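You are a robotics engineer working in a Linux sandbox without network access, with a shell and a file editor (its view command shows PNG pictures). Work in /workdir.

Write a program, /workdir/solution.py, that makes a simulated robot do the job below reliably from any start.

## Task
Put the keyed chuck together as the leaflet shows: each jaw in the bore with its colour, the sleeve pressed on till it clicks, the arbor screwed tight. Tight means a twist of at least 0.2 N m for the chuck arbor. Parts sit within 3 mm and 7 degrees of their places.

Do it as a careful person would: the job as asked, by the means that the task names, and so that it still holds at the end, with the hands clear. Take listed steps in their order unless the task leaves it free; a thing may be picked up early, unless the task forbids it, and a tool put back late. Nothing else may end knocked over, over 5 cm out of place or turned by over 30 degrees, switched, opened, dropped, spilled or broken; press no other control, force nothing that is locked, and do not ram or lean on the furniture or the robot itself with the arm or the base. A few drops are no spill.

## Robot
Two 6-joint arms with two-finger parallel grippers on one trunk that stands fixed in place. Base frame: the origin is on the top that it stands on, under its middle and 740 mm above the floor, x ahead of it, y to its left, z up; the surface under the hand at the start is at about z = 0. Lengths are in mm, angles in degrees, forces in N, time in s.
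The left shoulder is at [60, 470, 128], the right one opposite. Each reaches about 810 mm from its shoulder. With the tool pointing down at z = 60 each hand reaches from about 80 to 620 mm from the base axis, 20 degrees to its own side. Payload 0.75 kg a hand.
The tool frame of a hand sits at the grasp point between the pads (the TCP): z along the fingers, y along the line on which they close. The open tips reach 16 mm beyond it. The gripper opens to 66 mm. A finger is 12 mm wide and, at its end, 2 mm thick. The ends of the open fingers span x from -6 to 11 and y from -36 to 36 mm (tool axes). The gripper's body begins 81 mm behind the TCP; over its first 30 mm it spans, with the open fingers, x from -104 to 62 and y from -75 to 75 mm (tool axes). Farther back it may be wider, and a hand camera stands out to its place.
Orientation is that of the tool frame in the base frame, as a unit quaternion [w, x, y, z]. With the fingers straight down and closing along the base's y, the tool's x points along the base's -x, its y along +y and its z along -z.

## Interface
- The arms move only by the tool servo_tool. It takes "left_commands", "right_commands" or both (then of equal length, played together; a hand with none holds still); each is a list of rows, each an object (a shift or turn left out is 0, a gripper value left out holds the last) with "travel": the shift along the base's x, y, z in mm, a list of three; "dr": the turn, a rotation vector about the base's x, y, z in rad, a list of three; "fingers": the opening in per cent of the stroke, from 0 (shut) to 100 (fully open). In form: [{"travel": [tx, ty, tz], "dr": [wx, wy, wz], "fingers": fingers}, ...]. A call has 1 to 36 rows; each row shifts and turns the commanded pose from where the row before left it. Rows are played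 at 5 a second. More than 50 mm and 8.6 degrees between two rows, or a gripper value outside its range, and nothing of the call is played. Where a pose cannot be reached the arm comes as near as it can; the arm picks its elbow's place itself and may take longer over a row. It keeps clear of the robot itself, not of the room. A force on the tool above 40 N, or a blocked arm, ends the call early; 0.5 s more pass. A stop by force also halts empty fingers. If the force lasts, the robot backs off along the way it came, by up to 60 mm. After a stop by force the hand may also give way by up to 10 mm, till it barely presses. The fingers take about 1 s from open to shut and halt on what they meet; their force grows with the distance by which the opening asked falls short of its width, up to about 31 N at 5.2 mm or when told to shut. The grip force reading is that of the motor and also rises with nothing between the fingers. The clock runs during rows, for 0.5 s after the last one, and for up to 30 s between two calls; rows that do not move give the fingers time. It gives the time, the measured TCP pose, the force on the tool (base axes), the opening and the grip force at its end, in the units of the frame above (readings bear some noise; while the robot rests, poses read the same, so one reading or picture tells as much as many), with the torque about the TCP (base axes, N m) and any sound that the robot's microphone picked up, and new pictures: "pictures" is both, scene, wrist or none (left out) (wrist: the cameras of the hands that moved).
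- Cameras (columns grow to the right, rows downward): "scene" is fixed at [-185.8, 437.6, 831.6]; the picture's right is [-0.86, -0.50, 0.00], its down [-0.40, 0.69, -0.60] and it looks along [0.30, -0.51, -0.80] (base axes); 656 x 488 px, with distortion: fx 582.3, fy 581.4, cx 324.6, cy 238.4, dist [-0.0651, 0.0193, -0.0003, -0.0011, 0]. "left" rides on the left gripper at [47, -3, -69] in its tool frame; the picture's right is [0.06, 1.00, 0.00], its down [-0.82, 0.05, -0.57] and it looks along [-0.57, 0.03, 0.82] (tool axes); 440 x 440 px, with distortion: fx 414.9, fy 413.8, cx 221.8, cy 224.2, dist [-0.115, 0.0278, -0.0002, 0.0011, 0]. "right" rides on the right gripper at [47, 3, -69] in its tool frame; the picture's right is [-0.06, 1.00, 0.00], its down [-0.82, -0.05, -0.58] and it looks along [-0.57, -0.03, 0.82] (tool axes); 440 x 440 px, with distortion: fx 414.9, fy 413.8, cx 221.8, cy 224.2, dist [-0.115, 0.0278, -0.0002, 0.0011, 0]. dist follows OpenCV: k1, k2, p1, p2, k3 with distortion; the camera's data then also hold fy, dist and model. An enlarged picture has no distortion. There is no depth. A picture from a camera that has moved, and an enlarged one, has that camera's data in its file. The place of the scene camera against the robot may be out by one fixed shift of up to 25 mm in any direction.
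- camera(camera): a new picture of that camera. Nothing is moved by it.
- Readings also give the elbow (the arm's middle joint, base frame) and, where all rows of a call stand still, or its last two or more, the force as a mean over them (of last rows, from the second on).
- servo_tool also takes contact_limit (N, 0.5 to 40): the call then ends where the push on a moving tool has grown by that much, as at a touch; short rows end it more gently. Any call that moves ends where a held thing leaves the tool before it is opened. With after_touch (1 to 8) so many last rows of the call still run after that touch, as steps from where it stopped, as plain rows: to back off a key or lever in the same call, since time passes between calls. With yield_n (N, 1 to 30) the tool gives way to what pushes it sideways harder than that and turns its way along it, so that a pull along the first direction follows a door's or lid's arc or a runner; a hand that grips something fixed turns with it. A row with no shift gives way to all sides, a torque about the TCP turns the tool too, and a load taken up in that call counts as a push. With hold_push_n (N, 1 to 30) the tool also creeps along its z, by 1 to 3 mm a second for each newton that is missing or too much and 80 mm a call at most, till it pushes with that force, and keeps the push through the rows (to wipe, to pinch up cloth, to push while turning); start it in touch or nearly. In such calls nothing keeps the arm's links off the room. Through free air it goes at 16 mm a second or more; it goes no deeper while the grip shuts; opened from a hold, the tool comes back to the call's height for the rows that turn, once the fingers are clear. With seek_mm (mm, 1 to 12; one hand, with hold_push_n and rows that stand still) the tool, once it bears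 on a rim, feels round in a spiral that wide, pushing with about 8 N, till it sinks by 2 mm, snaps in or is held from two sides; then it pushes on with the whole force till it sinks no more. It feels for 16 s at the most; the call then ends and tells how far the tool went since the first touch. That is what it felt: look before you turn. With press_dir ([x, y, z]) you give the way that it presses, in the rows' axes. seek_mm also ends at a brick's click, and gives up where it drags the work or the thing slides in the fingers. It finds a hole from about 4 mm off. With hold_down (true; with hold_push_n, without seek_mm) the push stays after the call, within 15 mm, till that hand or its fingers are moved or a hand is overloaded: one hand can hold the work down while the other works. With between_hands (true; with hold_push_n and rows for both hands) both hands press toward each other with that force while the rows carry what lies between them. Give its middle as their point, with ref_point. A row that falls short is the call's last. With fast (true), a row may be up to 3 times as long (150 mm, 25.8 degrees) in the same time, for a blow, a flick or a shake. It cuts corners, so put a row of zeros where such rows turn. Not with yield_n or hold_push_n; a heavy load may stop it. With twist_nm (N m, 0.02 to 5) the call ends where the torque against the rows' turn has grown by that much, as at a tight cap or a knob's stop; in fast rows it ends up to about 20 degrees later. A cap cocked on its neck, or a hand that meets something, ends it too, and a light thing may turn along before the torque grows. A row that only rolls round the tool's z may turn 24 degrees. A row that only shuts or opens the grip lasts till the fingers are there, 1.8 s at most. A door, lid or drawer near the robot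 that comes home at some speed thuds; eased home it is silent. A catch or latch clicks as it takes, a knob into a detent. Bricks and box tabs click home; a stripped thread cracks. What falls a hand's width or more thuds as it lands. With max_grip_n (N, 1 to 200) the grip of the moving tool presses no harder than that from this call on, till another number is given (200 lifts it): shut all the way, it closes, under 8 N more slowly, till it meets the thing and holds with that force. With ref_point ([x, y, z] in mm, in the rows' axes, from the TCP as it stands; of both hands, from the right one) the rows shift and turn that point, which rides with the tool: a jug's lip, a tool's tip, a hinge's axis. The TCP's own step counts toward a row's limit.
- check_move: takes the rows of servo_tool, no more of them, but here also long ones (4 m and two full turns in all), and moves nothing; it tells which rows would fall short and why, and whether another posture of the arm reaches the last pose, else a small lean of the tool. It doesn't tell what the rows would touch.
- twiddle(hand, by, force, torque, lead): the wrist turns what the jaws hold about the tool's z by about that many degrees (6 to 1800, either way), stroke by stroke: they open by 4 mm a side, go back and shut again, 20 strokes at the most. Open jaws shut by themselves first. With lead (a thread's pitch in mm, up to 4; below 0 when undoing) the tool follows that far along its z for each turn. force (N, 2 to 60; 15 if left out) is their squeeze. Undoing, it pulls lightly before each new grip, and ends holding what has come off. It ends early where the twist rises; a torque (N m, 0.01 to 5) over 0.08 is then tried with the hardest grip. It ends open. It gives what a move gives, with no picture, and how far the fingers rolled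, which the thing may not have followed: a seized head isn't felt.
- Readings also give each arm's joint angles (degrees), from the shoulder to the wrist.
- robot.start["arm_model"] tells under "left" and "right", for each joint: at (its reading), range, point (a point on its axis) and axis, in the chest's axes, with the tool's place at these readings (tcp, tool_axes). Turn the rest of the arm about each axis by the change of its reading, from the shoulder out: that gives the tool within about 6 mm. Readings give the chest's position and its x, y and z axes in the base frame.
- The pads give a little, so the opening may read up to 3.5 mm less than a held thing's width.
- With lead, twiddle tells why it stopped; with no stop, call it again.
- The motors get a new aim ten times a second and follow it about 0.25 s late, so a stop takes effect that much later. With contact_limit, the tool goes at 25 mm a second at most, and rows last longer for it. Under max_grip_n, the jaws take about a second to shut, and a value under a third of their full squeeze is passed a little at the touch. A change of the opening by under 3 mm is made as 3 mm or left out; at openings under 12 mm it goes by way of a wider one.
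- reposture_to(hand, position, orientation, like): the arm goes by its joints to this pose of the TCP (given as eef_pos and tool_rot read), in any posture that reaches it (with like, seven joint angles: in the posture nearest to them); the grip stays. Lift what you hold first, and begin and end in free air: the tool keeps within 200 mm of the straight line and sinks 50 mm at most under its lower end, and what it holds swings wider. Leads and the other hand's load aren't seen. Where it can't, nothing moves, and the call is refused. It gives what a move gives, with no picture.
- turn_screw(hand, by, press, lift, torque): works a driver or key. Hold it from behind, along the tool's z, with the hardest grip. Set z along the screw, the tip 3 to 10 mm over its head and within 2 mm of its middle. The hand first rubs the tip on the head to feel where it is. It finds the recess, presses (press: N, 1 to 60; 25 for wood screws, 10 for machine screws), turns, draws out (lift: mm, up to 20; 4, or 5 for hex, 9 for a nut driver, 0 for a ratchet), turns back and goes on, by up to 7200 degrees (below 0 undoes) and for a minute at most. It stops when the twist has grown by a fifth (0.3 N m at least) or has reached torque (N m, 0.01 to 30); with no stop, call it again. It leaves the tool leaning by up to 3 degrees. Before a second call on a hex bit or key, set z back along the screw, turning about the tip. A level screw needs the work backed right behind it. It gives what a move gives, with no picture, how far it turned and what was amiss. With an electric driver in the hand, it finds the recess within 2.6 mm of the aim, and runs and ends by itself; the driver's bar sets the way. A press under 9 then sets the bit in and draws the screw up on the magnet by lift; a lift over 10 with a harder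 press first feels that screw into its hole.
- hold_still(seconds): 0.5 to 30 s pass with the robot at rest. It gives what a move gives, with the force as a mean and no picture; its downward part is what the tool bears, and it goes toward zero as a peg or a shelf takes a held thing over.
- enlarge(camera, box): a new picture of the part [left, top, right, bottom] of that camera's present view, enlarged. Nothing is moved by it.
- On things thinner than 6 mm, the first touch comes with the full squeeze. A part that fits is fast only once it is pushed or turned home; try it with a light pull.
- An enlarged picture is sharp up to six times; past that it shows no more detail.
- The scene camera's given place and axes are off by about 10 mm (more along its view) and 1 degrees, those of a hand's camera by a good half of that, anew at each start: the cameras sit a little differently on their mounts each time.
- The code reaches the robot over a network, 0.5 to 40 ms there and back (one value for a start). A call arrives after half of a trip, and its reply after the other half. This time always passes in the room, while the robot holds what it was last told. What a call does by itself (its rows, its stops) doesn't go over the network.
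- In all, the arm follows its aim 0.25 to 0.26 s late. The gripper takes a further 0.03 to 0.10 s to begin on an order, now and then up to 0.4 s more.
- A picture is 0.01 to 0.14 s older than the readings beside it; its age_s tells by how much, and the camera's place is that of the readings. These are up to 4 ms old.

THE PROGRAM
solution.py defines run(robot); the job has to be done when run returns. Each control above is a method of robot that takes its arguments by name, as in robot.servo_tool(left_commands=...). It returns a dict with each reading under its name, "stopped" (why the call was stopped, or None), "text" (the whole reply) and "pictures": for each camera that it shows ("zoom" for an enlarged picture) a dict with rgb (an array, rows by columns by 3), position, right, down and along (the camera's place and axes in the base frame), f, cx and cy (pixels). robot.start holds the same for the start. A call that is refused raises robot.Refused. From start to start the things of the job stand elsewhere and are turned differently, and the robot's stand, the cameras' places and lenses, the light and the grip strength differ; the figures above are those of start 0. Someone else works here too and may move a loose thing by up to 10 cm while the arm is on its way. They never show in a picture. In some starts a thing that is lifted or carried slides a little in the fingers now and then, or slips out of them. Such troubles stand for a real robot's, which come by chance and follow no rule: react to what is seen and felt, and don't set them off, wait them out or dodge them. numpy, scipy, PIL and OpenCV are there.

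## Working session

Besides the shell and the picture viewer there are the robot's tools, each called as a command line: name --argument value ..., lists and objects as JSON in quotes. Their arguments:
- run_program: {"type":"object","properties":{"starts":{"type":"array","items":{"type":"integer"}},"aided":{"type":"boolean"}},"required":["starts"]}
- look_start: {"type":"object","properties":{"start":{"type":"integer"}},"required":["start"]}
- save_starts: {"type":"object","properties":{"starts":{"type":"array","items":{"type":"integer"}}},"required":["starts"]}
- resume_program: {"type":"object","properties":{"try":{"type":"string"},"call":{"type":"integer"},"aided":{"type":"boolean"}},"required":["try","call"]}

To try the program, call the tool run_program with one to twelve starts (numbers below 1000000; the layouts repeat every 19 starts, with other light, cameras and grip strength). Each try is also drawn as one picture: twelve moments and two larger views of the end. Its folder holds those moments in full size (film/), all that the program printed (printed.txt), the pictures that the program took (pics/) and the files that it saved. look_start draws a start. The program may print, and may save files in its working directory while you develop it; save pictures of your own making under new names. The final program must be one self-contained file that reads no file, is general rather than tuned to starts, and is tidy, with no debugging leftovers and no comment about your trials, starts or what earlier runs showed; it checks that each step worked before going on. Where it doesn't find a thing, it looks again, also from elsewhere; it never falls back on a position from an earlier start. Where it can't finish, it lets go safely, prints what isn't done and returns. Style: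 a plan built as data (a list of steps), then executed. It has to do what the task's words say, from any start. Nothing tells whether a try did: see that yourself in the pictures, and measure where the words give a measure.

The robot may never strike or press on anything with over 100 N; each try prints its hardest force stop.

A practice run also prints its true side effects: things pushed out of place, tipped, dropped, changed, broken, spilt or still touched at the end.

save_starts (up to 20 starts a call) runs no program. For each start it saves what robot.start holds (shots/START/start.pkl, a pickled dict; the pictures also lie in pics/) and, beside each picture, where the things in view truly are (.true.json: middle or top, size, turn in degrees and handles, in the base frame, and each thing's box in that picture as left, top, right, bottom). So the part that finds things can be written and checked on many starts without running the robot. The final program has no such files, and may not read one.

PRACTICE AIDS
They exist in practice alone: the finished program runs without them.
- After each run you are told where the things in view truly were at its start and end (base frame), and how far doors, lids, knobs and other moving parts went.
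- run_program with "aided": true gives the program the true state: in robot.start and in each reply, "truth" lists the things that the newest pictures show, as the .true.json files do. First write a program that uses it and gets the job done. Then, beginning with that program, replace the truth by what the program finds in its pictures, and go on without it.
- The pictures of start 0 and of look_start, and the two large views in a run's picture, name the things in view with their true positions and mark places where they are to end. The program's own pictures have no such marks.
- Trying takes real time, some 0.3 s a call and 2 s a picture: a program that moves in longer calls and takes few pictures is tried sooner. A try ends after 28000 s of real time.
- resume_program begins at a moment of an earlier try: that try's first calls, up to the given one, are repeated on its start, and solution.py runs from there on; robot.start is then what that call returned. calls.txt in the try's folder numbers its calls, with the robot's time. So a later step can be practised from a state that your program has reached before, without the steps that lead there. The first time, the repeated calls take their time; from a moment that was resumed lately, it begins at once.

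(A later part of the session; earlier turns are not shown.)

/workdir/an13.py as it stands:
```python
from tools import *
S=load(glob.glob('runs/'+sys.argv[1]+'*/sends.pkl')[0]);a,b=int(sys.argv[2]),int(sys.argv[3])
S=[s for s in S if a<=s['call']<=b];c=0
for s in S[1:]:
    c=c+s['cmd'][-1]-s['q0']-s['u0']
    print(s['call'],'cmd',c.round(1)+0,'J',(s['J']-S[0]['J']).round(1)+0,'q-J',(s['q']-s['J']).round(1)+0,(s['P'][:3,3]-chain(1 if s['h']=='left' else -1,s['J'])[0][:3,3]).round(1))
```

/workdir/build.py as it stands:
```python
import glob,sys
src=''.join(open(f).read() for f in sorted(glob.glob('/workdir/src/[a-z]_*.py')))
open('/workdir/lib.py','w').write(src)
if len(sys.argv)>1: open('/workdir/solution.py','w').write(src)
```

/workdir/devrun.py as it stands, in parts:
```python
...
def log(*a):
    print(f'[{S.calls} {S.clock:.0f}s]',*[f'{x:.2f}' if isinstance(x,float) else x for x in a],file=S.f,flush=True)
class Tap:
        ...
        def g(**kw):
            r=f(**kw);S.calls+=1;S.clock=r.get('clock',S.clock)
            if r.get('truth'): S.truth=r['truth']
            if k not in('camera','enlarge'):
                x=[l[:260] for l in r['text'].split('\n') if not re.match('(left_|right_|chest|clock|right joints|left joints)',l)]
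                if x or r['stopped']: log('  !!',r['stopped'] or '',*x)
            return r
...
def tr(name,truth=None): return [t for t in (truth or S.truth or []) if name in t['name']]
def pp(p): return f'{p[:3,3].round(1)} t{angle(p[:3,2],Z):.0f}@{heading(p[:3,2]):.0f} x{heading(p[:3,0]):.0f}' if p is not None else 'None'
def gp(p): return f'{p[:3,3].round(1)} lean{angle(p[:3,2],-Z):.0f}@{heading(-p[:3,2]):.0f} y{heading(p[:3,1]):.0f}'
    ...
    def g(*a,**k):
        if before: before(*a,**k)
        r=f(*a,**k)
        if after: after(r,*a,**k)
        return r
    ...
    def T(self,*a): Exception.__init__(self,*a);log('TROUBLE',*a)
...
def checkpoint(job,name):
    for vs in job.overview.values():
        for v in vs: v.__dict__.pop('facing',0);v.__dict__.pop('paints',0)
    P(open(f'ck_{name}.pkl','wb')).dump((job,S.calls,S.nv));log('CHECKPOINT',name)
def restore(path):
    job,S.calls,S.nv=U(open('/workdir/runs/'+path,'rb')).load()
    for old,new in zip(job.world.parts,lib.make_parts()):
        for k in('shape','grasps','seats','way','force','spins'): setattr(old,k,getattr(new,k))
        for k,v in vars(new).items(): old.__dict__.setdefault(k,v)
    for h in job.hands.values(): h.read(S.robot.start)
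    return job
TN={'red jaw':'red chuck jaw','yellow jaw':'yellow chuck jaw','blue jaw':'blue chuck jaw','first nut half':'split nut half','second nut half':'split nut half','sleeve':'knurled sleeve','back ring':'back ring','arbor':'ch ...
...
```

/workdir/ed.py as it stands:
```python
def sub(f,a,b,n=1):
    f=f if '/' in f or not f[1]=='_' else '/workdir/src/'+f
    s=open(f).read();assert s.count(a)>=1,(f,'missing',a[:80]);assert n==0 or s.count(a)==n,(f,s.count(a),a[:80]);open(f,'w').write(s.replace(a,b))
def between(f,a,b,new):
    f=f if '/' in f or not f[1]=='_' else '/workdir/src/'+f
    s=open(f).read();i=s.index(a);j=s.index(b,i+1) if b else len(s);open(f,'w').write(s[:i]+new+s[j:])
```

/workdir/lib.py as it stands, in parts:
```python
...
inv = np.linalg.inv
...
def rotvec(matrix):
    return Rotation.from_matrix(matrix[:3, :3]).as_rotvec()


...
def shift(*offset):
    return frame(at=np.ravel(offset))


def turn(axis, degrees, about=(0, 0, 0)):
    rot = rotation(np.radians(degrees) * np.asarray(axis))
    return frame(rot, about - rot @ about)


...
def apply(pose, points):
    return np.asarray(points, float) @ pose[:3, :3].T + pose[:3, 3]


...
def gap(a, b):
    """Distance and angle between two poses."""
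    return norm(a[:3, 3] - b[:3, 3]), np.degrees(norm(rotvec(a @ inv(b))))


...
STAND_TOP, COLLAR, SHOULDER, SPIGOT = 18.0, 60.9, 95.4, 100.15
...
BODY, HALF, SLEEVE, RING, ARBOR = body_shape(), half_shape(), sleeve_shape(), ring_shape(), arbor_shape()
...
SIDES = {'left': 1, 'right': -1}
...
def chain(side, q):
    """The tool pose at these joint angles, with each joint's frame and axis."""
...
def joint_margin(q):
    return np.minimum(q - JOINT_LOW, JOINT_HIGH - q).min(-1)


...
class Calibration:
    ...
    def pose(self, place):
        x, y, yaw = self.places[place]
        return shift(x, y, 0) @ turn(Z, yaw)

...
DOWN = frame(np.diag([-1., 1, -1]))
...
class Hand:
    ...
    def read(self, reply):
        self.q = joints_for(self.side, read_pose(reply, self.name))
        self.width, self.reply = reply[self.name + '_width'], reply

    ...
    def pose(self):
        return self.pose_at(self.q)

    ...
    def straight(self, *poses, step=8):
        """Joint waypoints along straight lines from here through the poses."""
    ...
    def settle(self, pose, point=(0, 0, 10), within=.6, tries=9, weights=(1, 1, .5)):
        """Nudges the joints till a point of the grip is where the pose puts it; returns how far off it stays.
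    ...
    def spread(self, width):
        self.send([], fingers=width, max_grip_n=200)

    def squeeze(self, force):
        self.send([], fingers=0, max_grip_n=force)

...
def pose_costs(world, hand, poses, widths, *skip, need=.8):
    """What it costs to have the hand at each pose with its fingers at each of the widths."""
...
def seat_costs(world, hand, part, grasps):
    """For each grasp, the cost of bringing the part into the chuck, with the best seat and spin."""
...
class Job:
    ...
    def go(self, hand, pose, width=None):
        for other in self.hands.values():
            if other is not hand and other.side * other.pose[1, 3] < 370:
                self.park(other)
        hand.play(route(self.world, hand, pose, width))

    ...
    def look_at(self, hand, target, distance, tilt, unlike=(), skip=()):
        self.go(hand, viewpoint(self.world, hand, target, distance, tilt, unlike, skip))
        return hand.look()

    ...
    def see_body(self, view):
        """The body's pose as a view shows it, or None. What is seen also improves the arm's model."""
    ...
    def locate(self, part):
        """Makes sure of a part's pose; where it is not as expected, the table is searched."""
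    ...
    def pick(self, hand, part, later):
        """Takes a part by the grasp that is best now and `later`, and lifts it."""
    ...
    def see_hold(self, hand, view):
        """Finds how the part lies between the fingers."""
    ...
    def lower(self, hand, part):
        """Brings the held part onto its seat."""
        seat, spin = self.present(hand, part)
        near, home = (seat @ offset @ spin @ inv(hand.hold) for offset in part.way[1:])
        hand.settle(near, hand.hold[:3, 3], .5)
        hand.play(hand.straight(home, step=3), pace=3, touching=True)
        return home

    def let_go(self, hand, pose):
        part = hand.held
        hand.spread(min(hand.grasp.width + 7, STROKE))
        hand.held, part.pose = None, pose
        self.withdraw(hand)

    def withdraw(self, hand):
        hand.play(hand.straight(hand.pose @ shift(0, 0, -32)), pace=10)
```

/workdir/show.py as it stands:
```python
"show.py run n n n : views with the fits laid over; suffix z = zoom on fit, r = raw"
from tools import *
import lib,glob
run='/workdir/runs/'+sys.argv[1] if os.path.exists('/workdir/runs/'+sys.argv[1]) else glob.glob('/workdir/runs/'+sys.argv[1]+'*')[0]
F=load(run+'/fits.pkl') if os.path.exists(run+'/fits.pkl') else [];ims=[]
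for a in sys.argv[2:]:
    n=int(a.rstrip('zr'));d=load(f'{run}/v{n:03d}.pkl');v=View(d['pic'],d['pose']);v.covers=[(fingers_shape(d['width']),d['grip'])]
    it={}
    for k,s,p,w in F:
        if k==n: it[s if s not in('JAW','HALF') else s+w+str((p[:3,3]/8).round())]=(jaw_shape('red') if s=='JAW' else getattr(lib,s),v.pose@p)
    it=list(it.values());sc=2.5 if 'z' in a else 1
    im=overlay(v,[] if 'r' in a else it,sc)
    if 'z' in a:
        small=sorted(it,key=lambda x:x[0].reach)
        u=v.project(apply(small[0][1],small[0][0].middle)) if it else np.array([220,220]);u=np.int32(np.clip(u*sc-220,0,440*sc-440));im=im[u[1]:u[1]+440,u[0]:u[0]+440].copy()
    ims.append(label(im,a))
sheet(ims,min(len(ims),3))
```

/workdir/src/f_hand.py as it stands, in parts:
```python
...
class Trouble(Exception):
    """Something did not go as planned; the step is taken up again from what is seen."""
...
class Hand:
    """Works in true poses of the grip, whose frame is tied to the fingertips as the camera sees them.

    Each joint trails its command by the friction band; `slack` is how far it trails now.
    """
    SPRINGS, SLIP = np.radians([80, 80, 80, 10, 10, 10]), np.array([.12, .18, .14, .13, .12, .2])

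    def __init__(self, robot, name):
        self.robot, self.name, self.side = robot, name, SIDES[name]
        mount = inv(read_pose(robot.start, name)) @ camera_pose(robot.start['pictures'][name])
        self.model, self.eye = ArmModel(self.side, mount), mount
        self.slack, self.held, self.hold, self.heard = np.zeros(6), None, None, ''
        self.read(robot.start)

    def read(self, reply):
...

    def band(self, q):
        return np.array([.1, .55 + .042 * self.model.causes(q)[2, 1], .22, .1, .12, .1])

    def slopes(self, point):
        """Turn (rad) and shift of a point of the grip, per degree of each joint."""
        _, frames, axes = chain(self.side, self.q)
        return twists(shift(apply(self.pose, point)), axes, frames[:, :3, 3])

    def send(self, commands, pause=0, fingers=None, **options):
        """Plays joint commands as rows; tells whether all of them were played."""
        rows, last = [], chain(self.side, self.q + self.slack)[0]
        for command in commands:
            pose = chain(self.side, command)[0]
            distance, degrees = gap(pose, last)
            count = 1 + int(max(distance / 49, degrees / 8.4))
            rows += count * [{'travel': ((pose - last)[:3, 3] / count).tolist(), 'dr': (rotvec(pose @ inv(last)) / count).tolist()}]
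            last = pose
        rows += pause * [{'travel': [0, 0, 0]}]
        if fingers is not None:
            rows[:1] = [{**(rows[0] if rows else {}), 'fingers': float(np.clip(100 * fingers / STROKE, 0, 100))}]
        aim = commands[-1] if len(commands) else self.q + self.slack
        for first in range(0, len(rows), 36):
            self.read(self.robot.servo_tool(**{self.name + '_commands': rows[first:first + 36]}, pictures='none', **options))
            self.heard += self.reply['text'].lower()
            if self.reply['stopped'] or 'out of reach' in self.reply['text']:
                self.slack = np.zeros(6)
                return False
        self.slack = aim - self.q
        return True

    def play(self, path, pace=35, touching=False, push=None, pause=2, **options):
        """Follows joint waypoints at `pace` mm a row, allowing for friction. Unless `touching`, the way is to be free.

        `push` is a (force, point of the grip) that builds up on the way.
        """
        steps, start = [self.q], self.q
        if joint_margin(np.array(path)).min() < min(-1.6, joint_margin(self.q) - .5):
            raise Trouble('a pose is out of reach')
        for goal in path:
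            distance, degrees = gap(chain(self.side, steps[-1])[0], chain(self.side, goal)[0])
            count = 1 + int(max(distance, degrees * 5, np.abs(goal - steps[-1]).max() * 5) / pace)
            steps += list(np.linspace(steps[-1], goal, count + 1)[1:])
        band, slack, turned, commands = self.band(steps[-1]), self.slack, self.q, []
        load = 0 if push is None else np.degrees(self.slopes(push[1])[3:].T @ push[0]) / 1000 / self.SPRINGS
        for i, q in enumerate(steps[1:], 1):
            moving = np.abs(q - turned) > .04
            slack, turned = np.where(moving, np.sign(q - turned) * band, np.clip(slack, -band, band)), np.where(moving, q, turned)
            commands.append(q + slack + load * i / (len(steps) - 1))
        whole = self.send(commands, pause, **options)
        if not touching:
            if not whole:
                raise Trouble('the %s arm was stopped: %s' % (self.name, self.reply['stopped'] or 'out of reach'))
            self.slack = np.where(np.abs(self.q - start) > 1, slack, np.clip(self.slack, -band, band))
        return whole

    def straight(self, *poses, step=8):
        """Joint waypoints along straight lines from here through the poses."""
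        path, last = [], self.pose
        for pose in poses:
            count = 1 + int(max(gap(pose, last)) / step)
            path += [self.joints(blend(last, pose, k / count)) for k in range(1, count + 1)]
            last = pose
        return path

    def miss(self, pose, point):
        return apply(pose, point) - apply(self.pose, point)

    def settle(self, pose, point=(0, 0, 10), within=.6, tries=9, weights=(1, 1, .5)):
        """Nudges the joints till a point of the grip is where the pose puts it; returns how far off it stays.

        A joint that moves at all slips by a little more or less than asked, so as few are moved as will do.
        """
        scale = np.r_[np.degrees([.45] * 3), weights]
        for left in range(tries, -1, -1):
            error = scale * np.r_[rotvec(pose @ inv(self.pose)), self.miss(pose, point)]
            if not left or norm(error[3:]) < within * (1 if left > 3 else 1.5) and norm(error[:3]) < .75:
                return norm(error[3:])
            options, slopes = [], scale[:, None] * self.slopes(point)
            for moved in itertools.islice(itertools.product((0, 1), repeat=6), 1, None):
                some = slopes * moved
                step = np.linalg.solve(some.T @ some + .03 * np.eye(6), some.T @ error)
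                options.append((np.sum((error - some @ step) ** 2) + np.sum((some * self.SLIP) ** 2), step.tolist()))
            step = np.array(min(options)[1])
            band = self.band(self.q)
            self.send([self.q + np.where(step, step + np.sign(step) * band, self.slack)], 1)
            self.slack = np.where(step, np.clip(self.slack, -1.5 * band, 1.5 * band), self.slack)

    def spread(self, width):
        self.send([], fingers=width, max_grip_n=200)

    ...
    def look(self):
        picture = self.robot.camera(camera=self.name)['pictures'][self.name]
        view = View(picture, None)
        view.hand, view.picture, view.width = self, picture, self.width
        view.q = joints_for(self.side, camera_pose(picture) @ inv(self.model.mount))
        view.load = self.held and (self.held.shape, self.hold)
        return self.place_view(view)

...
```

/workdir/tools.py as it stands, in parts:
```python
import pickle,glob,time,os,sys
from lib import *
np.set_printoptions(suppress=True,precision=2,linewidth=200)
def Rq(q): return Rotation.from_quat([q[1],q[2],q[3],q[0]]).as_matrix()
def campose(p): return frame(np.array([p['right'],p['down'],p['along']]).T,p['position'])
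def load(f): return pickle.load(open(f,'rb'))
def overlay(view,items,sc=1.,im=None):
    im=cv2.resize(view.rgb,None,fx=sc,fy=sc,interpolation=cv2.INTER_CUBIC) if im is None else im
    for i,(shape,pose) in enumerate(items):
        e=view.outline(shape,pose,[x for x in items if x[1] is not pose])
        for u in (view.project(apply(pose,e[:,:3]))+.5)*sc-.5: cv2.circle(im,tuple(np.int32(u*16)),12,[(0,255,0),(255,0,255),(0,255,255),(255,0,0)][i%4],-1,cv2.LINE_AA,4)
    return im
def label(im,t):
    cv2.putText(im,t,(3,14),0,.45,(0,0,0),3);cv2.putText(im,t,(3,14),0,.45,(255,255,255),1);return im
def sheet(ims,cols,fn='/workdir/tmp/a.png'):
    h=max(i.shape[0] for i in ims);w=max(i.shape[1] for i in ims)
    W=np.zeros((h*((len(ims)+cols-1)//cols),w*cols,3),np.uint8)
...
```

resume_program --try "020_start12" --call 112

```text
start 12: the program ran to its end; ended at 468 s after 169 calls; force stops 0; side effects: none; picture: runs/023_start12/film.png
truly, at the start (base frame, mm): chuck body on its stand middle [188.0, 10.0, 50.0], turned -9.0 degrees; red chuck jaw middle [210.0, 253.0, 36.0], turned -83.0 degrees; yellow chuck jaw middle [217.0, 198.0, 36.0], turned -83.0 degrees; blue chuck jaw middle [223.0, 143.0, 36.0], turned -83.0 degrees; split nut half middle [98.0, 167.0, 14.0], turned -23.0 degrees; split nut half middle [131.0, 289.0, 11.0], turned 112.0 degrees; back ring middle [116.0, -224.0, 20.0], turned -92.0 degrees; knurled sleeve middle [175.0, -118.0, 28.0], turned 173.0 degrees; chuck arbor middle [216.0, -288.0, 14.0], turned -97.0 degrees; chuck leaflet middle [401.0, -13.0, 133.0], turned -92.0 degrees; jaw board middle [172.0, 193.0, 16.0], turned -83.0 degrees; sleeve board middle [158.0, -178.0, 13.0], turned -92.0 degrees
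truly, at the end (base frame, mm): chuck body on its stand middle [188.0, 10.0, 50.0], turned -9.0 degrees; red chuck jaw middle [189.0, 22.0, 56.0], turned -74.0 degrees; yellow chuck jaw middle [217.0, 198.0, 36.0], turned -83.0 degrees; blue chuck jaw middle [223.0, 143.0, 36.0], turned -83.0 degrees; split nut half middle [98.0, 167.0, 14.0], turned -23.0 degrees; split nut half middle [131.0, 289.0, 11.0], turned 112.0 degrees; back ring middle [116.0, -224.0, 20.0], turned -92.0 degrees; knurled sleeve middle [175.0, -118.0, 28.0], turned 173.0 degrees; chuck arbor middle [216.0, -288.0, 14.0], turned -97.0 degrees; jaw board middle [172.0, 193.0, 16.0], turned -83.0 degrees; chuck leaflet middle [401.0, -13.0, 133.0], turned -92.0 degrees; sleeve board middle [158.0, -178.0, 13.0], turned -92.0 degrees
```

```bash
cd /workdir; ./o | tail -3; cat > an15.py <<'E'
from tools import *
D=load(sorted(glob.glob('runs/*/D.pkl'))[-1])
for mode in sorted({d[0] for d in D}):
    print(mode,{k:round(float(np.sqrt(np.mean([d[6]**2 for d in D if d[0]==mode and len(d)>5 and d[5]==k]))),2) for k in sorted({d[5] for d in D if len(d)>5})})
    for nm,sel in (('long',lambda d:len(d)==5),('12mm',lambda d:len(d)>5 and d[5]==5),('small',lambda d:len(d)>5 and d[5]!=5)):
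        S=[d for d in D if d[0]==mode and sel(d)];d=np.array([s[2] for s in S]);m=np.array([s[3] for s in S]);e=(m-d)*np.sign(d)
        print('  ',nm,'over',e.mean(0),'sd',e.std(0),'|d|',np.abs(d).mean(0),'bias',(m-d).mean(0))
E
python an15.py
```

```text
runs/023_start12
[281 468s] end real 88.56 cpu 2.41
(1, 0) {0: 1.64, 1: 1.4, 2: 1.99, 5: 2.29, 6: 1.8, 7: 1.12, 8: 1.94}
   long over [-0.26 -0.11  0.1   0.32  0.2   0.23] sd [0.1  0.61 0.51 0.61 0.61 0.16] |d| [ 4.19  5.11  6.29  2.9   7.44 35.79] bias [-0.02  0.23 -0.22  0.15  0.36 -0.04]
   12mm over [ 0.03 -0.1  -0.11  0.08 -0.09 -0.1 ] sd [0.1  0.26 0.18 0.06 0.13 0.18] |d| [0.08 0.43 1.66 0.13 2.04 0.77] bias [ 0.04 -0.1  -0.11 -0.02  0.09  0.1 ]
   small over [-0.   -0.06  0.06  0.06  0.1   0.09] sd [0.12 0.19 0.22 0.13 0.21 0.18] |d| [0.13 0.22 0.21 0.19 0.22 0.17] bias [-0.02  0.02  0.01  0.01 -0.01 -0.01]
(1, 1) {0: 2.11, 1: 2.09, 2: 1.73, 5: 2.11, 6: 2.05, 7: 1.71, 8: 1.55}
   long over [-0.17 -0.19  0.11  0.11  0.16  0.13] sd [0.16 0.4  0.55 0.7  0.48 0.19] |d| [ 3.1   2.8   5.77  2.67  4.13 26.86] bias [-0.05  0.14 -0.4  -0.05  0.35  0.11]
   12mm over [-0.04 -0.25 -0.02 -0.02  0.    0.06] sd [0.11 0.16 0.14 0.08 0.07 0.19] |d| [0.05 0.39 2.04 0.06 2.08 0.9 ] bias [ 0.03 -0.15 -0.02 -0.02 -0.   -0.06]
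   small over [-0.05 -0.16 -0.07 -0.01 -0.03 -0.05] sd [0.07 0.21 0.19 0.1  0.16 0.16] |d| [0.11 0.23 0.2  0.17 0.17 0.14] bias [ 0.04 -0.09 -0.   -0.02  0.    0.05]
(3, 1) {0: 1.56, 1: 1.36, 2: 1.6, 5: 2.25, 6: 2.1, 7: 1.87, 8: 2.02}
   long over [-0.24 -0.23  0.07 -0.04  0.2   0.25] sd [0.29 0.36 0.63 0.7  0.59 0.19] |d| [ 3.6   3.46  5.89  2.51  5.46 36.71] bias [ 0.14  0.17 -0.43 -0.31  0.44  0.06]
   12mm over [-0.07 -0.12  0.23  0.06  0.08  0.1 ] sd [0.04 0.26 0.37 0.1  0.23 0.13] |d| [0.08 0.38 1.76 0.13 1.89 0.76] bias [-0.01 -0.12  0.23 -0.02 -0.08 -0.1 ]
   small over [-0.04 -0.11 -0.03  0.01  0.05  0.03] sd [0.05 0.14 0.2  0.16 0.17 0.15] |d| [0.1  0.19 0.23 0.22 0.21 0.15] bias [-0.01 -0.03  0.07  0.04 -0.03 -0.03]
```

```bash
cd /workdir
python - <<'E'
from ed import *
between('f_hand.py','    def band(','    def slopes','')
sub('f_hand.py',"    SPRINGS, SLIP = np.radians([80, 80, 80, 10, 10, 10]), np.array([.12, .18, .14, .13, .12, .2])\n",
"    SPRINGS, BAND = np.radians([80, 80, 80, 10, 10, 10]), np.array([.15, .64, .3, .2, .22, .15])\n")
between('f_hand.py','    def play(','    def straight','''    def play(self, path, pace=35, touching=False, push=None, **options):
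        """Follows joint waypoints at `pace` mm a row, allowing for friction. Unless `touching`, the way is to be free.

        `push` is a (force, point of the grip) that builds up on the way.
        """
        steps, start = [self.q], self.q
        if joint_margin(np.array(path)).min() < min(-1.6, joint_margin(self.q) - .5):
            raise Trouble('a pose is out of reach')
        for goal in path:
            distance, degrees = gap(chain(self.side, steps[-1])[0], chain(self.side, goal)[0])
            count = 1 + int(max(distance, degrees * 5, np.abs(goal - steps[-1]).max() * 5) / pace)
            steps += list(np.linspace(steps[-1], goal, count + 1)[1:])
        if pace > 10 and len(steps) > 2:
            steps[-1:] = [goal + share * (steps[-2] - goal) for share in (.4, .12, 0)]
        lead, turned, commands = np.zeros(6), self.q, []
        load = np.zeros(6) if push is None else np.degrees(self.slopes(push[1])[3:].T @ push[0]) / 1000 / self.SPRINGS
        for i, q in enumerate(steps[1:], 1):
            moving = np.abs(q - turned) > .04
            lead, turned = np.where(moving, np.sign(q - turned) * self.BAND, lead), np.where(moving, q, turned)
            commands.append(q + lead + load * i / (len(steps) - 1))
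        whole = self.send(commands + commands[-1:] * 2 + [goal + load], **options)
        if not touching:
            if not whole:
                raise Trouble('the %s arm was stopped: %s' % (self.name, self.reply['stopped'] or 'out of reach'))
            self.slack = np.clip(self.slack, -self.BAND, self.BAND) / 2 * (np.abs(self.q - start).max() < 3)
        return whole

''')
between('f_hand.py',"                options.append(","    def spread",'''                options.append((np.sum((error - some @ step) ** 2) + np.sum((.16 * some) ** 2), step.tolist()))
            self.play([self.q + min(options)[1]], pace=9)

''')
sub('f_hand.py',"def send(self, commands, pause=0, fingers=None","def send(self, commands, fingers=None")
sub('f_hand.py',"        rows += pause * [{'travel': [0, 0, 0]}]\n","")
sub('f_hand.py',"Each joint trails its command by the friction band; `slack` is how far it trails now.","A moving joint trails its command by the friction band; `slack` is how far it trails now.")
E
python build.py; cat > solution.py <<'E'
import sys; sys.path.insert(0,'/workdir')
from devrun import *
@guard
def run(robot):
    job=restore('020_start12/ck_red.pkl');w=job.world
    for part in w.parts[1:5]:
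        hand=job.hands['left']
        for k in range(3):
          try:
            job.locate(part)
            job.pick(hand,part,seat_costs(w,hand,part,part.grasps)[0]+[g.cost for g in part.grasps]);break
          except Trouble: pass
        checkpoint(job,part.name.split()[0]+'_held')
        if 'second' in part.name: part.way[-1]=shift(4.5,0,1.5)
        home=job.lower(hand,part);log('home miss',hand.miss(home,hand.hold[:3,3]))
        if part.kind=='half': hand.look()
        job.let_go(hand,w.body@part.seat);part.on_body=part.seat
        if part.kind=='half': v=job.look_at(hand,apply(w.body,70*Z),150,12,(),[BODY]);job.see_body(v);log(tr(TN[part.name]),pp(part.pose))
        checkpoint(job,part.name.split()[0])
E
```

```text
(no output)
```

resume_program --try "020_start12" --call 112 --aided true

```text
start 12: the program ran to its end; ended at 472 s after 162 calls; force stops 0; side effects: none; picture: runs/024_start12/film.png
truly, at the start (base frame, mm): chuck body on its stand middle [188.0, 10.0, 50.0], turned -9.0 degrees; red chuck jaw middle [210.0, 253.0, 36.0], turned -83.0 degrees; yellow chuck jaw middle [217.0, 198.0, 36.0], turned -83.0 degrees; blue chuck jaw middle [223.0, 143.0, 36.0], turned -83.0 degrees; split nut half middle [98.0, 167.0, 14.0], turned -23.0 degrees; split nut half middle [131.0, 289.0, 11.0], turned 112.0 degrees; back ring middle [116.0, -224.0, 20.0], turned -92.0 degrees; knurled sleeve middle [175.0, -118.0, 28.0], turned 173.0 degrees; chuck arbor middle [216.0, -288.0, 14.0], turned -97.0 degrees; chuck leaflet middle [401.0, -13.0, 133.0], turned -92.0 degrees; jaw board middle [172.0, 193.0, 16.0], turned -83.0 degrees; sleeve board middle [158.0, -178.0, 13.0], turned -92.0 degrees
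truly, at the end (base frame, mm): chuck body on its stand middle [188.0, 10.0, 50.0], turned -9.0 degrees; red chuck jaw middle [189.0, 22.0, 56.0], turned -75.0 degrees; yellow chuck jaw middle [61.0, 59.0, 5.0], turned -19.0 degrees; blue chuck jaw middle [197.0, 2.0, 56.0], turned -65.0 degrees; split nut half middle [203.0, 8.0, 67.0], turned -8.0 degrees; split nut half middle [172.0, 12.0, 67.0], turned 169.0 degrees; back ring middle [116.0, -224.0, 20.0], turned -92.0 degrees; knurled sleeve middle [175.0, -118.0, 28.0], turned 173.0 degrees; chuck arbor middle [216.0, -288.0, 14.0], turned -97.0 degrees; sleeve board middle [158.0, -178.0, 13.0], turned -92.0 degrees; jaw board middle [172.0, 193.0, 16.0], turned -83.0 degrees; chuck leaflet middle [401.0, -13.0, 133.0], turned -92.0 degrees
```

```bash
cd /workdir; W=170 ./o | grep -v 'fit scan\|examine\|present' | tail -120
```

```text
runs/024_start12
[112 0s] locate yellow jaw cpu1
[116 207s]    found JAW 0.52 [215. 200.  36.] t1;
[116 207s]    found JAW 0.52 [215. 200.  36.] t1; 0.50 [214. 200.  37.] t3;
[116 207s] pick left yellow jaw  cpu3
[119 216s]    fit pick JAW v[42] sh0.63 p0.99 n85 d[-1.6 -0.3 -0.2] r[ 0.1  0.1 -0. ]
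[120 218s]    settle [-0.3 -0.1 -0.6] -> [-0.3 -0.1 -0.6] 0.5deg in 0
[122 222s]    settle [ 0.5 -0.4  0.6] -> [0.1 0.8 0.1] 0.5deg in 1
[123 222s]    squeezed 8.20 30.00 [211.3 200.5  67.6] lean29@132 y42 q [ 64. -15. 144. -18.  23.  34.]
[125 225s]    fit see_hold JAW v[43] sh0.63 p0.76 n105 d[-0.6  1.2 -0.6] r[ 1.1  0.2 -0. ]
[125 225s] CHECKPOINT yellow_held
[125 225s] lower left yellow jaw cpu5
[127 231s]    fit see_hold JAW v[44] sh0.63 p0.88 n105 d[0.5 0.4 0.7] r[-0.3  0.5 -0. ]
[127 231s]    fit see_body BODY v[44] sh0.44 p0.50 n7 d[ 0.3  0.2 -0.1] r[ 0. -0.  0.]
[133 241s]    settle [-1.7 -0.4  0.2] -> [-0.1 -0.   0.6] 0.4deg in 5
[134 241s]    fit see_hold JAW v[45] sh0.66 p0.85 n106 d[0.3 0.1 0.3] r[0.1 0.4 0.1]
[144 255s]    settle [ 2.8  1.4 -3.1] -> [ 0.3  1.7 -3.3] 2.6deg in 9
[145 255s]    fit see_hold JAW v[46] sh0.58 p0.81 n106 d[-0.6 -0.1  0.4] r[-0.2  1.7  0.1]
[154 268s]    settle [ 1.9  2.2 -3.6] -> [-0.6  0.1  1.5] 2.1deg in 9
[155 271s] home miss [14.8   6.37  4.2 ]
[155 271s] let_go left  cpu6
[157 274s] CHECKPOINT yellow
[157 274s] locate blue jaw cpu6
[161 280s]    found JAW 0.67 [223. 145.  36.] t1;
[161 280s] pick left blue jaw  cpu7
[164 286s]    fit pick JAW v[49] sh0.66 p0.83 n86 d[-0.7  0.   0.7] r[-0.1 -0.5 -0. ]
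[165 288s]    settle [ 0.4 -0.   0.4] -> [ 0.4 -0.   0.4] 0.2deg in 0
[173 300s]    settle [ 1.2 -1.  -0.5] -> [-0.2  0.1  0. ] 0.8deg in 7
[174 301s]    squeezed 8.10 30.20 [221.2 146.7  69. ] lean2@143 y34 q [ 62.   7. 113.   3.  58.   7.]
[176 303s]    fit see_hold JAW v[50] sh0.61 p0.92 n87 d[-0.8  1.1  0.3] r[2.5 1.9 0. ]
[176 303s] CHECKPOINT blue_held
[176 303s] lower left blue jaw cpu9
[178 307s]    fit see_hold JAW v[51] sh0.62 p0.88 n87 d[-0.1 -0.   0.5] r[-0.  -0.4 -0.1]
[180 312s]    settle [-0.3 -1.2  4.6] -> [-0.1 -0.5  0.4] 0.7deg in 1
[181 312s]    fit see_hold JAW v[52] sh0.67 p0.90 n88 d[-0.1  0.1  0.6] r[-0.2 -0.1  0. ]
[186 320s]    settle [-0.2  0.9 -4.6] -> [ 0.5 -0.1  0.5] 0.9deg in 4
[187 320s]    fit see_hold JAW v[53] sh0.56 p0.89 n87 d[-0.3  0.4  0.6] r[ 0.5  0.4 -0. ]
[196 333s]    settle [ 1.  -0.8  0.2] -> [-0.5  0.1 -0.3] 1.0deg in 9
[197 337s] home miss [ 0.05  0.09 -0.81]
[197 337s] let_go left  cpu10
[199 340s] CHECKPOINT blue
[199 340s] locate first nut half cpu10
[203 348s]    found HALF 0.65 [127. 293.  11.] t38;
[203 348s]    found HALF 0.47 [131. 293.  11.] t38; 0.35 [121. 288.  12.] t30;
[203 348s] pick left first nut half  cpu15
[206 359s]    fit pick HALF v[56] sh0.80 p0.78 n174 d[ 0.7  0.  -2.8] r[ 0.6 -0.2 -0.6]
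[209 364s]    settle [ 0.7 -3.   1.7] -> [-0.   0.2  1.1] 0.6deg in 2
[216 374s]    settle [1.3 0.4 0.5] -> [ 0.6  0.1 -0.2] 0.2deg in 6
[217 376s]    squeezed 47.60 10.40 [131.  289.8  27.9] lean16@80 y16 q [ 56. -24. 157.  23.  35. -32.]
[219 378s]    fit see_hold HALF v[57] sh0.87 p0.74 n149 d[0.3 1.1 0.5] r[ 1.1 -1.3 -1.7]
[219 378s] CHECKPOINT first_held
[219 378s] lower left first nut half cpu16
[221 383s]    fit see_hold HALF v[58] sh0.89 p0.71 n147 d[0.  0.  0.1] r[-0.   0.3 -0.1]
[225 390s]    settle [-0.7  0.1  4.8] -> [ 0.5 -0.1 -0.8] 0.2deg in 3
[226 390s]    fit see_hold HALF v[59] sh0.88 p0.71 n147 d[-0.  0.  0.] r[-0.   0.1 -0. ]
[229 394s]    settle [ 1.3  0.1 -3.5] -> [ 0.4 -0.6 -1. ] 0.5deg in 2
[230 394s]    fit see_hold HALF v[60] sh0.90 p0.63 n147 d[ 0.  -0.   0.1] r[-0.1 -0.   0. ]
[232 398s]    settle [ 0.2 -0.6 -0.8] -> [ 0.   0.4 -0.2] 0.6deg in 2
[233 400s] home miss [ 1.96  0.13 -0.09]
[234 400s] let_go left  cpu17
[238 405s] [{'name': 'split nut half', 'centre': [98.0, 167.0, 14.0], 'size': [24.0, 49.0, 10.0], 'yaw': -23.0, 'tilt': 0, 'foot_top_z': [9.0, 19.0]}, {'name': 'split nut
[238 405s] CHECKPOINT first
[238 405s] locate second nut half cpu18
[242 412s]    found HALF 0.42 [ 95. 169.   6.] t175;
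[242 412s]    found HALF 0.74 [ 95. 170.  11.] t1; 0.19 [ 89. 160.   7.] t10;
[242 412s] pick left second nut half  cpu23
[242 412s] TROUBLE the second nut half cannot be reached
[242 412s] locate second nut half cpu23
[246 423s]    found HALF 0.47 [ 95. 169.  12.] t5;
[246 423s]    found HALF 0.46 [ 95. 169.  12.] t5;
[246 423s] pick left second nut half  cpu28
[246 423s] TROUBLE the second nut half cannot be reached
[246 423s] locate second nut half cpu28
[250 434s]    found HALF 0.76 [ 95. 169.  13.] t0;
[250 434s]    found HALF 0.76 [ 95. 169.  13.] t0;
[250 434s] pick left second nut half  cpu32
[253 443s]    fit pick HALF v[69] sh0.79 p0.90 n121 d[-0.   0.6  0.1] r[-0.3  0.   0.1]
[255 447s]    settle [-1.1 -1.5  1. ] -> [ 0.8  0.1 -1.8] 0.8deg in 1
[256 449s]    settle [ 0.3 -0.5  0.7] -> [ 0.3 -0.5  0.7] 0.2deg in 0
[257 450s]    squeezed 47.60 10.90 [ 87.6 173.1  26.6] lean22@-22 y67 q [ 71.  11. 121.  23.  63.  38.]
[259 452s]    fit see_hold HALF v[70] sh0.79 p0.98 n156 d[ 0.6 -0.1 -0. ] r[0.6 0.4 0.5]
[259 452s] CHECKPOINT second_held
[259 452s] lower left second nut half cpu33
[261 456s]    fit see_hold HALF v[71] sh0.73 p0.97 n156 d[-0.1 -0.   0.1] r[ 0.  -0.5 -0.1]
[262 458s]    settle [-0.2 -0.1 -1.2] -> [-0.2 -0.1 -1.2] 0.2deg in 0
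[263 458s]    fit see_hold HALF v[72] sh0.77 p0.97 n155 d[-0. -0.  0.] r[ 0.2 -0.1 -0.1]
[264 460s]    settle [-0.3 -0.1  1.6] -> [-0.3 -0.1  1.6] 0.3deg in 0
[265 460s]    fit see_hold HALF v[73] sh0.81 p0.90 n155 d[ 0.1  0.  -0.1] r[-0.3 -0.1  0.2]
[268 465s]    settle [-0.5 -0.3  2.2] -> [ 0.2 -0.2  0. ] 1.0deg in 3
[269 467s] home miss [ 0.77 -1.58 -0.38]
[270 467s] let_go left  cpu34
[274 472s] [{'name': 'split nut half', 'centre': [203.0, 8.0, 67.0], 'size': [24.0, 49.0, 10.0], 'yaw': -8.0, 'tilt': 0, 'foot_top_z': [62.0, 72.0]}, {'name': 'split nut 
[274 472s] CHECKPOINT second
[274 472s] end real 166.88 cpu 34.71
```

```bash
cd /workdir; python show.py 024 44 45 46 60 72 75r; grep -A12 'CHECKPOINT yellow_held' runs/024*/out.txt | cut -c1-200; python an13.py 024 133 156 | cut -c1-90 | head -0
```

```text
[125 225s] CHECKPOINT yellow_held
[125 225s] lower left yellow jaw cpu5
[125 225s] present left yellow jaw cpu5
[127 231s]    fit see_hold JAW v[44] sh0.63 p0.88 n105 d[0.5 0.4 0.7] r[-0.3  0.5 -0. ]
[127 231s]    fit see_body BODY v[44] sh0.60 p0.50 n6 d[ 0.6  0.8 -0.5] r[ 0.1 -0.1 -0.1]
[127 231s]    fit see_body BODY v[44] sh0.44 p0.50 n7 d[ 0.3  0.2 -0.1] r[ 0. -0.  0.]
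[133 241s]    settle [-1.7 -0.4  0.2] -> [-0.1 -0.   0.6] 0.4deg in 5
[134 241s]    fit see_hold JAW v[45] sh0.66 p0.85 n106 d[0.3 0.1 0.3] r[0.1 0.4 0.1]
[134 241s]    fit see_body BODY v[45] sh0.75 p0.50 n16 d[-0.1  1.5 -0.5] r[ 0.2 -0.1 -0.1]
[134 241s]    fit see_body BODY v[45] sh0.67 p0.50 n17 d[0. 0. 0.] r[-0.  0.  0.]
[144 255s]    settle [ 2.8  1.4 -3.1] -> [ 0.3  1.7 -3.3] 2.6deg in 9
[145 255s]    fit see_hold JAW v[46] sh0.58 p0.81 n106 d[-0.6 -0.1  0.4] r[-0.2  1.7  0.1]
[145 255s]    fit see_body BODY v[46] sh0.69 p0.50 n74 d[0.3 0.7 0.2] r[ 0.3 -0.1 -0.3]
```

View /workdir/tmp/a.png

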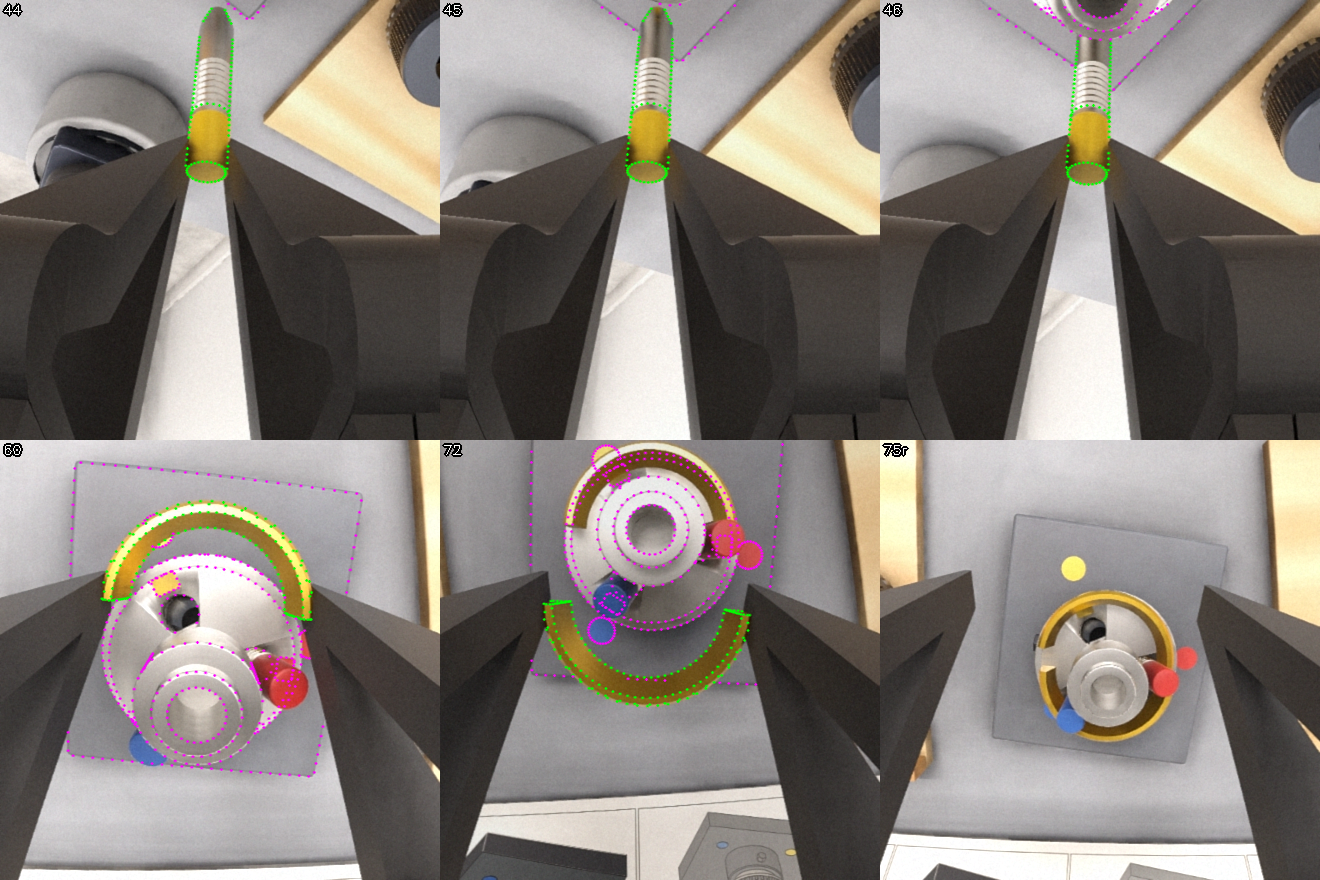

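```bash
cd /workdir; cat > an16.py <<'E'
from tools import *
for run in sys.argv[1:]:
    S=load(glob.glob('runs/'+run+'*/sends.pkl')[0]);A=[];B=[]
    def tau(s):
        side=SIDES[s['h']];p,fr,ax=chain(side,s['q'])
        return -(np.cross(ax,(p[:3,3]-fr[:,:3,3])/1000)@s['F']+ax@s['T'])
    for a,b in zip(S,S[1:]):
        d=b['cmd'][-1]-b['q0']-b['u0']
        if np.abs(d).max()<3 and a['h']==b['h']: A.append(d-(b['q']-a['q']));B.append(tau(b)-tau(a))
    A,B=np.radians(A),np.array(B)
    print(run,len(A),'k',(A*B).sum(0)/(A*A).sum(0),'r',np.array([np.corrcoef(A[:,j],B[:,j])[0,1] for j in range(6)]),'k2',(B*B).sum(0)/(A*B).sum(0))
E
python an16.py 021 023 024
```

```text
021 110 k [-26.35  26.    76.31   0.93 138.73  -0.22] r [-0.06  0.05  0.09  0.01  0.41 -0.01] k2 [-7764.69  9139.16 10508.9   9821.7    816.08 -1867.42]
023 147 k [ 31.85 -25.88  74.2   16.81  90.02  -1.66] r [ 0.07 -0.09  0.14  0.14  0.3  -0.17] k2 [ 5640.31 -3299.88  3871.71   887.05   976.98   -55.05]
024 70 k [ -3.89  32.62 -50.75  19.13  74.22   0.49] r [-0.04  0.09 -0.08  0.25  0.24  0.07] k2 [-12108.1    2876.82  -7289.62    294.46   1325.74    103.37]
```

```bash
cd /workdir; cat > solution.py <<'E'
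import sys; sys.path.insert(0,'/workdir')
from devrun import *
@guard
def run(robot):
    job=restore('024_start12/ck_second.pkl');w=job.world;h=job.hands['left']
    w.parts[1].pose=w.parts[1].on_body=None
    poses=np.array([w.body@shift(0,0,COLLAR+6)@turn(Z,a)@turn(Y,p)@DOWN@shift(0,0,-12.5) for a in (90,270,60,120,240,300) for p in range(-40,41,5)])
    cost=pose_costs(w,h,poses,(66,52),*w.parts[3:5],need=.2)+3*(1+poses[:,2,2])+np.repeat([0,0,1,1,1,1],17)
    g=poses[cost.argmin()];log('nut',cost.min(),gp(g))
    job.go(h,g@shift(0,0,-30),66);h.spread(66);body=job.see_body(h.look());g=body@inv(w.body)@g
    h.play(h.straight(g),pace=6);h.settle(g,within=.7,weights=(1,1,1));h.look();h.squeeze(10);h.look();h.spread(62);job.withdraw(h)
    job.see_body(job.look_at(h,apply(w.body,70*Z),150,12,(),[BODY]));log(tr('split nut'))
    checkpoint(job,'nut')
    part=w.parts[5];h=job.hands['right'];job.locate(part)
    job.pick(h,part,seat_costs(w,h,part,part.grasps)[0]+[g.cost for g in part.grasps])
    checkpoint(job,'sleeve_held')
    home=job.lower(h,part);log('home miss',h.miss(home,h.hold[:3,3]),gap(home,h.pose));h.look()
    checkpoint(job,'sleeve_low')
    for f in (10,20,30):
        d=chain(h.side,h.q)[0][:3,:3]@h.pose[:3,:3].T@-Z
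        h.read(robot.servo_tool(right_commands=[{'travel':[0,0,0]}]*10,hold_push_n=f,press_dir=d.tolist(),pictures='none'))
        log(f,'miss',h.miss(home,h.hold[:3,3]),np.degrees(rotvec(h.pose@inv(home))),h.reply['right_contact_force'],h.reply.get('right_mean force'),h.width);job.see_hold(h,h.look());log(tr('knurled'))
E
```

```text
(no output)
```

resume_program --try "024_start12" --call 162 --aided true

```text
start 12: the program ran to its end; ended at 378 s after 52 calls; force stops 0; side effects: ck body is still touched; ck sleeve is still touched; picture: runs/025_start12/film.png
truly, at the start (base frame, mm): chuck body on its stand middle [188.0, 10.0, 50.0], turned -9.0 degrees; red chuck jaw middle [210.0, 253.0, 36.0], turned -83.0 degrees; yellow chuck jaw middle [217.0, 198.0, 36.0], turned -83.0 degrees; blue chuck jaw middle [223.0, 143.0, 36.0], turned -83.0 degrees; split nut half middle [98.0, 167.0, 14.0], turned -23.0 degrees; split nut half middle [131.0, 289.0, 11.0], turned 112.0 degrees; back ring middle [116.0, -224.0, 20.0], turned -92.0 degrees; knurled sleeve middle [175.0, -118.0, 28.0], turned 173.0 degrees; chuck arbor middle [216.0, -288.0, 14.0], turned -97.0 degrees; chuck leaflet middle [401.0, -13.0, 133.0], turned -92.0 degrees; jaw board middle [172.0, 193.0, 16.0], turned -83.0 degrees; sleeve board middle [158.0, -178.0, 13.0], turned -92.0 degrees
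truly, at the end (base frame, mm): chuck body on its stand middle [188.0, 10.0, 50.0], turned -9.0 degrees; red chuck jaw middle [189.0, 22.0, 56.0], turned -75.0 degrees; yellow chuck jaw middle [61.0, 59.0, 5.0], turned -19.0 degrees; blue chuck jaw middle [223.0, 143.0, 36.0], turned -83.0 degrees; split nut half middle [98.0, 167.0, 14.0], turned -23.0 degrees; split nut half middle [131.0, 289.0, 11.0], turned 112.0 degrees; back ring middle [116.0, -224.0, 20.0], turned -92.0 degrees; knurled sleeve middle [186.0, 11.0, 80.0], turned 75.0 degrees; chuck arbor middle [216.0, -288.0, 14.0], turned -92.0 degrees; jaw board middle [172.0, 193.0, 16.0], turned -83.0 degrees; sleeve board middle [158.0, -178.0, 13.0], turned -92.0 degrees; chuck leaflet middle [401.0, -13.0, 133.0], turned -92.0 degrees
      ~^^^^^^^^^^^^^^
  File "solution.py", line 22, in run
    log(f,'miss',h.miss(home,h.hold[:3,3]),np.degrees(rotvec(h.pose@inv(home))),h.reply['right_contact_force'],h.reply.get('right_mean force'),h.width);job.see_hold(h,h.look());log(tr('knurled'))
                                                                                                                                                        ~~~~~~~~~~~~^^^^^^^^^^^^
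  File "/workdir/lib.py", line 1424, in see_hold
    raise Trouble('the %s slipped out of the fingers' % part.name)
lib.Trouble: the sleeve slipped out of the fingers
```

```bash
cd /workdir; W=330 ./o | grep -v 'fit scan\|examine\|present' | tail -120; head -3 runs/024*/calls.txt;  tail -2 runs/024*/calls.txt
```

```text
runs/025_start12
[274 0s] nut 1.37 [185.8  12.3  79. ] lean15@81 y171
[284 304s]    settle [ 2.3  6.6 -2.1] -> [ 0.3 -0.2 -0.1] 0.7deg in 6
[286 308s]   !! stopped in row 1 (left hand): the held thing left the tool; the commanded pose is now the measured one stopped in row 1 (left hand): the held thing left the tool; the commanded pose is now the measured one
[286 308s]    squeezed 20.60 9.30 [186.   12.2  80. ] lean15@84 y172 q [ 70.  18.  97.  11.  52. 148.]
[291 313s] [{'name': 'split nut half', 'centre': [98.0, 167.0, 14.0], 'size': [24.0, 49.0, 10.0], 'yaw': -23.0, 'tilt': 0, 'foot_top_z': [9.0, 19.0]}, {'name': 'split nut half', 'centre': [131.0, 289.0, 11.0], 'size': [24.0, 49.0, 10.0], 'yaw': 112.0, 'tilt': 37, 'foot_top_z': [-3.0, 25.0]}]
[291 313s] CHECKPOINT nut
[291 313s] locate sleeve cpu2
[296 327s]    found SLEEVE 0.76 [ 173. -118.   29.] t0;
[296 327s] pick right sleeve  cpu3
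[300 339s]    fit pick SLEEVE v[82] sh0.90 p0.90 n213 d[ 2.3 -0.2 -0.3] r[ 0.4 -0.1 -0. ]
[301 342s]    settle [0.6 0.5 0. ] -> [0.6 0.5 0. ] 0.2deg in 0
[305 348s]    settle [ 0.8  2.3 -1.3] -> [-0.3 -0.3 -0.4] 0.7deg in 3
[306 349s]    squeezed 54.80 29.60 [ 177.4 -117.4   45.8] lean14@38 y-50 q [  66.   18.  103.   13.   71. -152.]
[308 351s]    fit see_hold SLEEVE v[83] sh0.85 p0.93 n198 d[-0.5 -0.4  0. ] r[-0.6 -0.1 -0. ]
[308 351s] CHECKPOINT sleeve_held
[308 351s] lower right sleeve cpu5
[310 357s]    fit see_hold SLEEVE v[84] sh0.85 p0.85 n198 d[ 0. -0. -0.] r[ 0. -0.  0.]
[312 361s]    settle [-0.1 -0.2  3.5] -> [ 0.7 -0.1  1.2] 0.5deg in 1
[313 361s]    fit see_hold SLEEVE v[85] sh0.85 p0.87 n198 d[ 0. -0.  0.] r[-0. -0.  0.]
[316 365s]    settle [ 0.3 -1.3 -4.3] -> [ 0.6 -0.2 -1. ] 0.3deg in 2
[317 365s]    fit see_hold SLEEVE v[86] sh0.85 p0.89 n198 d[ 0. -0.  0.] r[-0.  0. -0.]
[318 367s]    settle [ 0.5  0.  -0.8] -> [ 0.3 -0.  -0.8] 0.5deg in 1
[319 370s] home miss [ 0.05 -0.96 -6.23] (np.float64(6.222380373325353), np.float64(0.8483534163422495))
[320 370s] CHECKPOINT sleeve_low
[321 373s] 10 miss [ 0.2  -2.08 -5.47] [ 1.29 -0.06 -0.48] [-0.8, -6.9, 14.7] [-1.36, -6.44, 11.7] 55.00
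[322 373s]    fit see_hold SLEEVE v[88] sh0.42 p0.97 n198 d[ 0.3 -0.3  0.4] r[0.9 0.1 0. ]
[322 373s] [{'name': 'knurled sleeve', 'centre': [188.0, 13.0, 81.0], 'size': [55.0, 55.0, 39.0], 'yaw': 74.0, 'tilt': 5, 'foot_top_z': [58.0, 103.0]}]
[323 376s] 20 miss [ 1.36 -4.58  0.39] [ 2.2  -0.06 -0.67] [0.1, -3.9, 19.3] [-0.02, -4.88, 19.01] 55.00
[324 376s]    fit see_hold SLEEVE v[89] sh0.30 p0.99 n199 d[0.2 0.  0.7] r[1.3 0.9 0.1]
[324 376s] [{'name': 'knurled sleeve', 'centre': [188.0, 13.0, 81.0], 'size': [55.0, 55.0, 39.0], 'yaw': 73.0, 'tilt': 5, 'foot_top_z': [58.0, 103.0]}]
[325 378s] 30 miss [  9.78 -15.68  33.51] [ 3.65 -0.04  0.89] [1.9, 8.3, 21.8] [0.5, 0.89, 19.46] 48.90
[326 378s] TROUBLE the sleeve slipped out of the fingers
[326 378s] Traceback (most recent call last):
  File "/workdir/devrun.py", line 106, in run
    try: f(begin(robot))
         ~^^^^^^^^^^^^^^
  File "solution.py", line 22, in run
    log(f,'miss',h.miss(home,h.hold[:3,3]),np.degrees(rotvec(h.pose@inv(home))),h.reply['right_contact_force'],h.reply.get('right_mean force'),h.width);job.see_hold(h,h.look());log(tr('knurled'))
                                                                                                                                                        ~~~~~~~~~~~~^^^^^^^^^^^^
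  File "/workdir/lib.py", line 1424, in see_hold
    raise Trouble('the %s slipped out of the fingers' % part.name)
lib.Trouble: the sleeve slipped out of the fingers

[326 378s] end real 90.13 cpu 6.30
1 4.2 s servo_tool
2 7.2 s servo_tool
3 9.2 s servo_tool
273 472.0 s servo_tool
274 472.0 s camera
```

```bash
cd /workdir; sed -i 's/for f in (10,20,30):/for f in (8,14):/' solution.py
```

```text
(no output)
```

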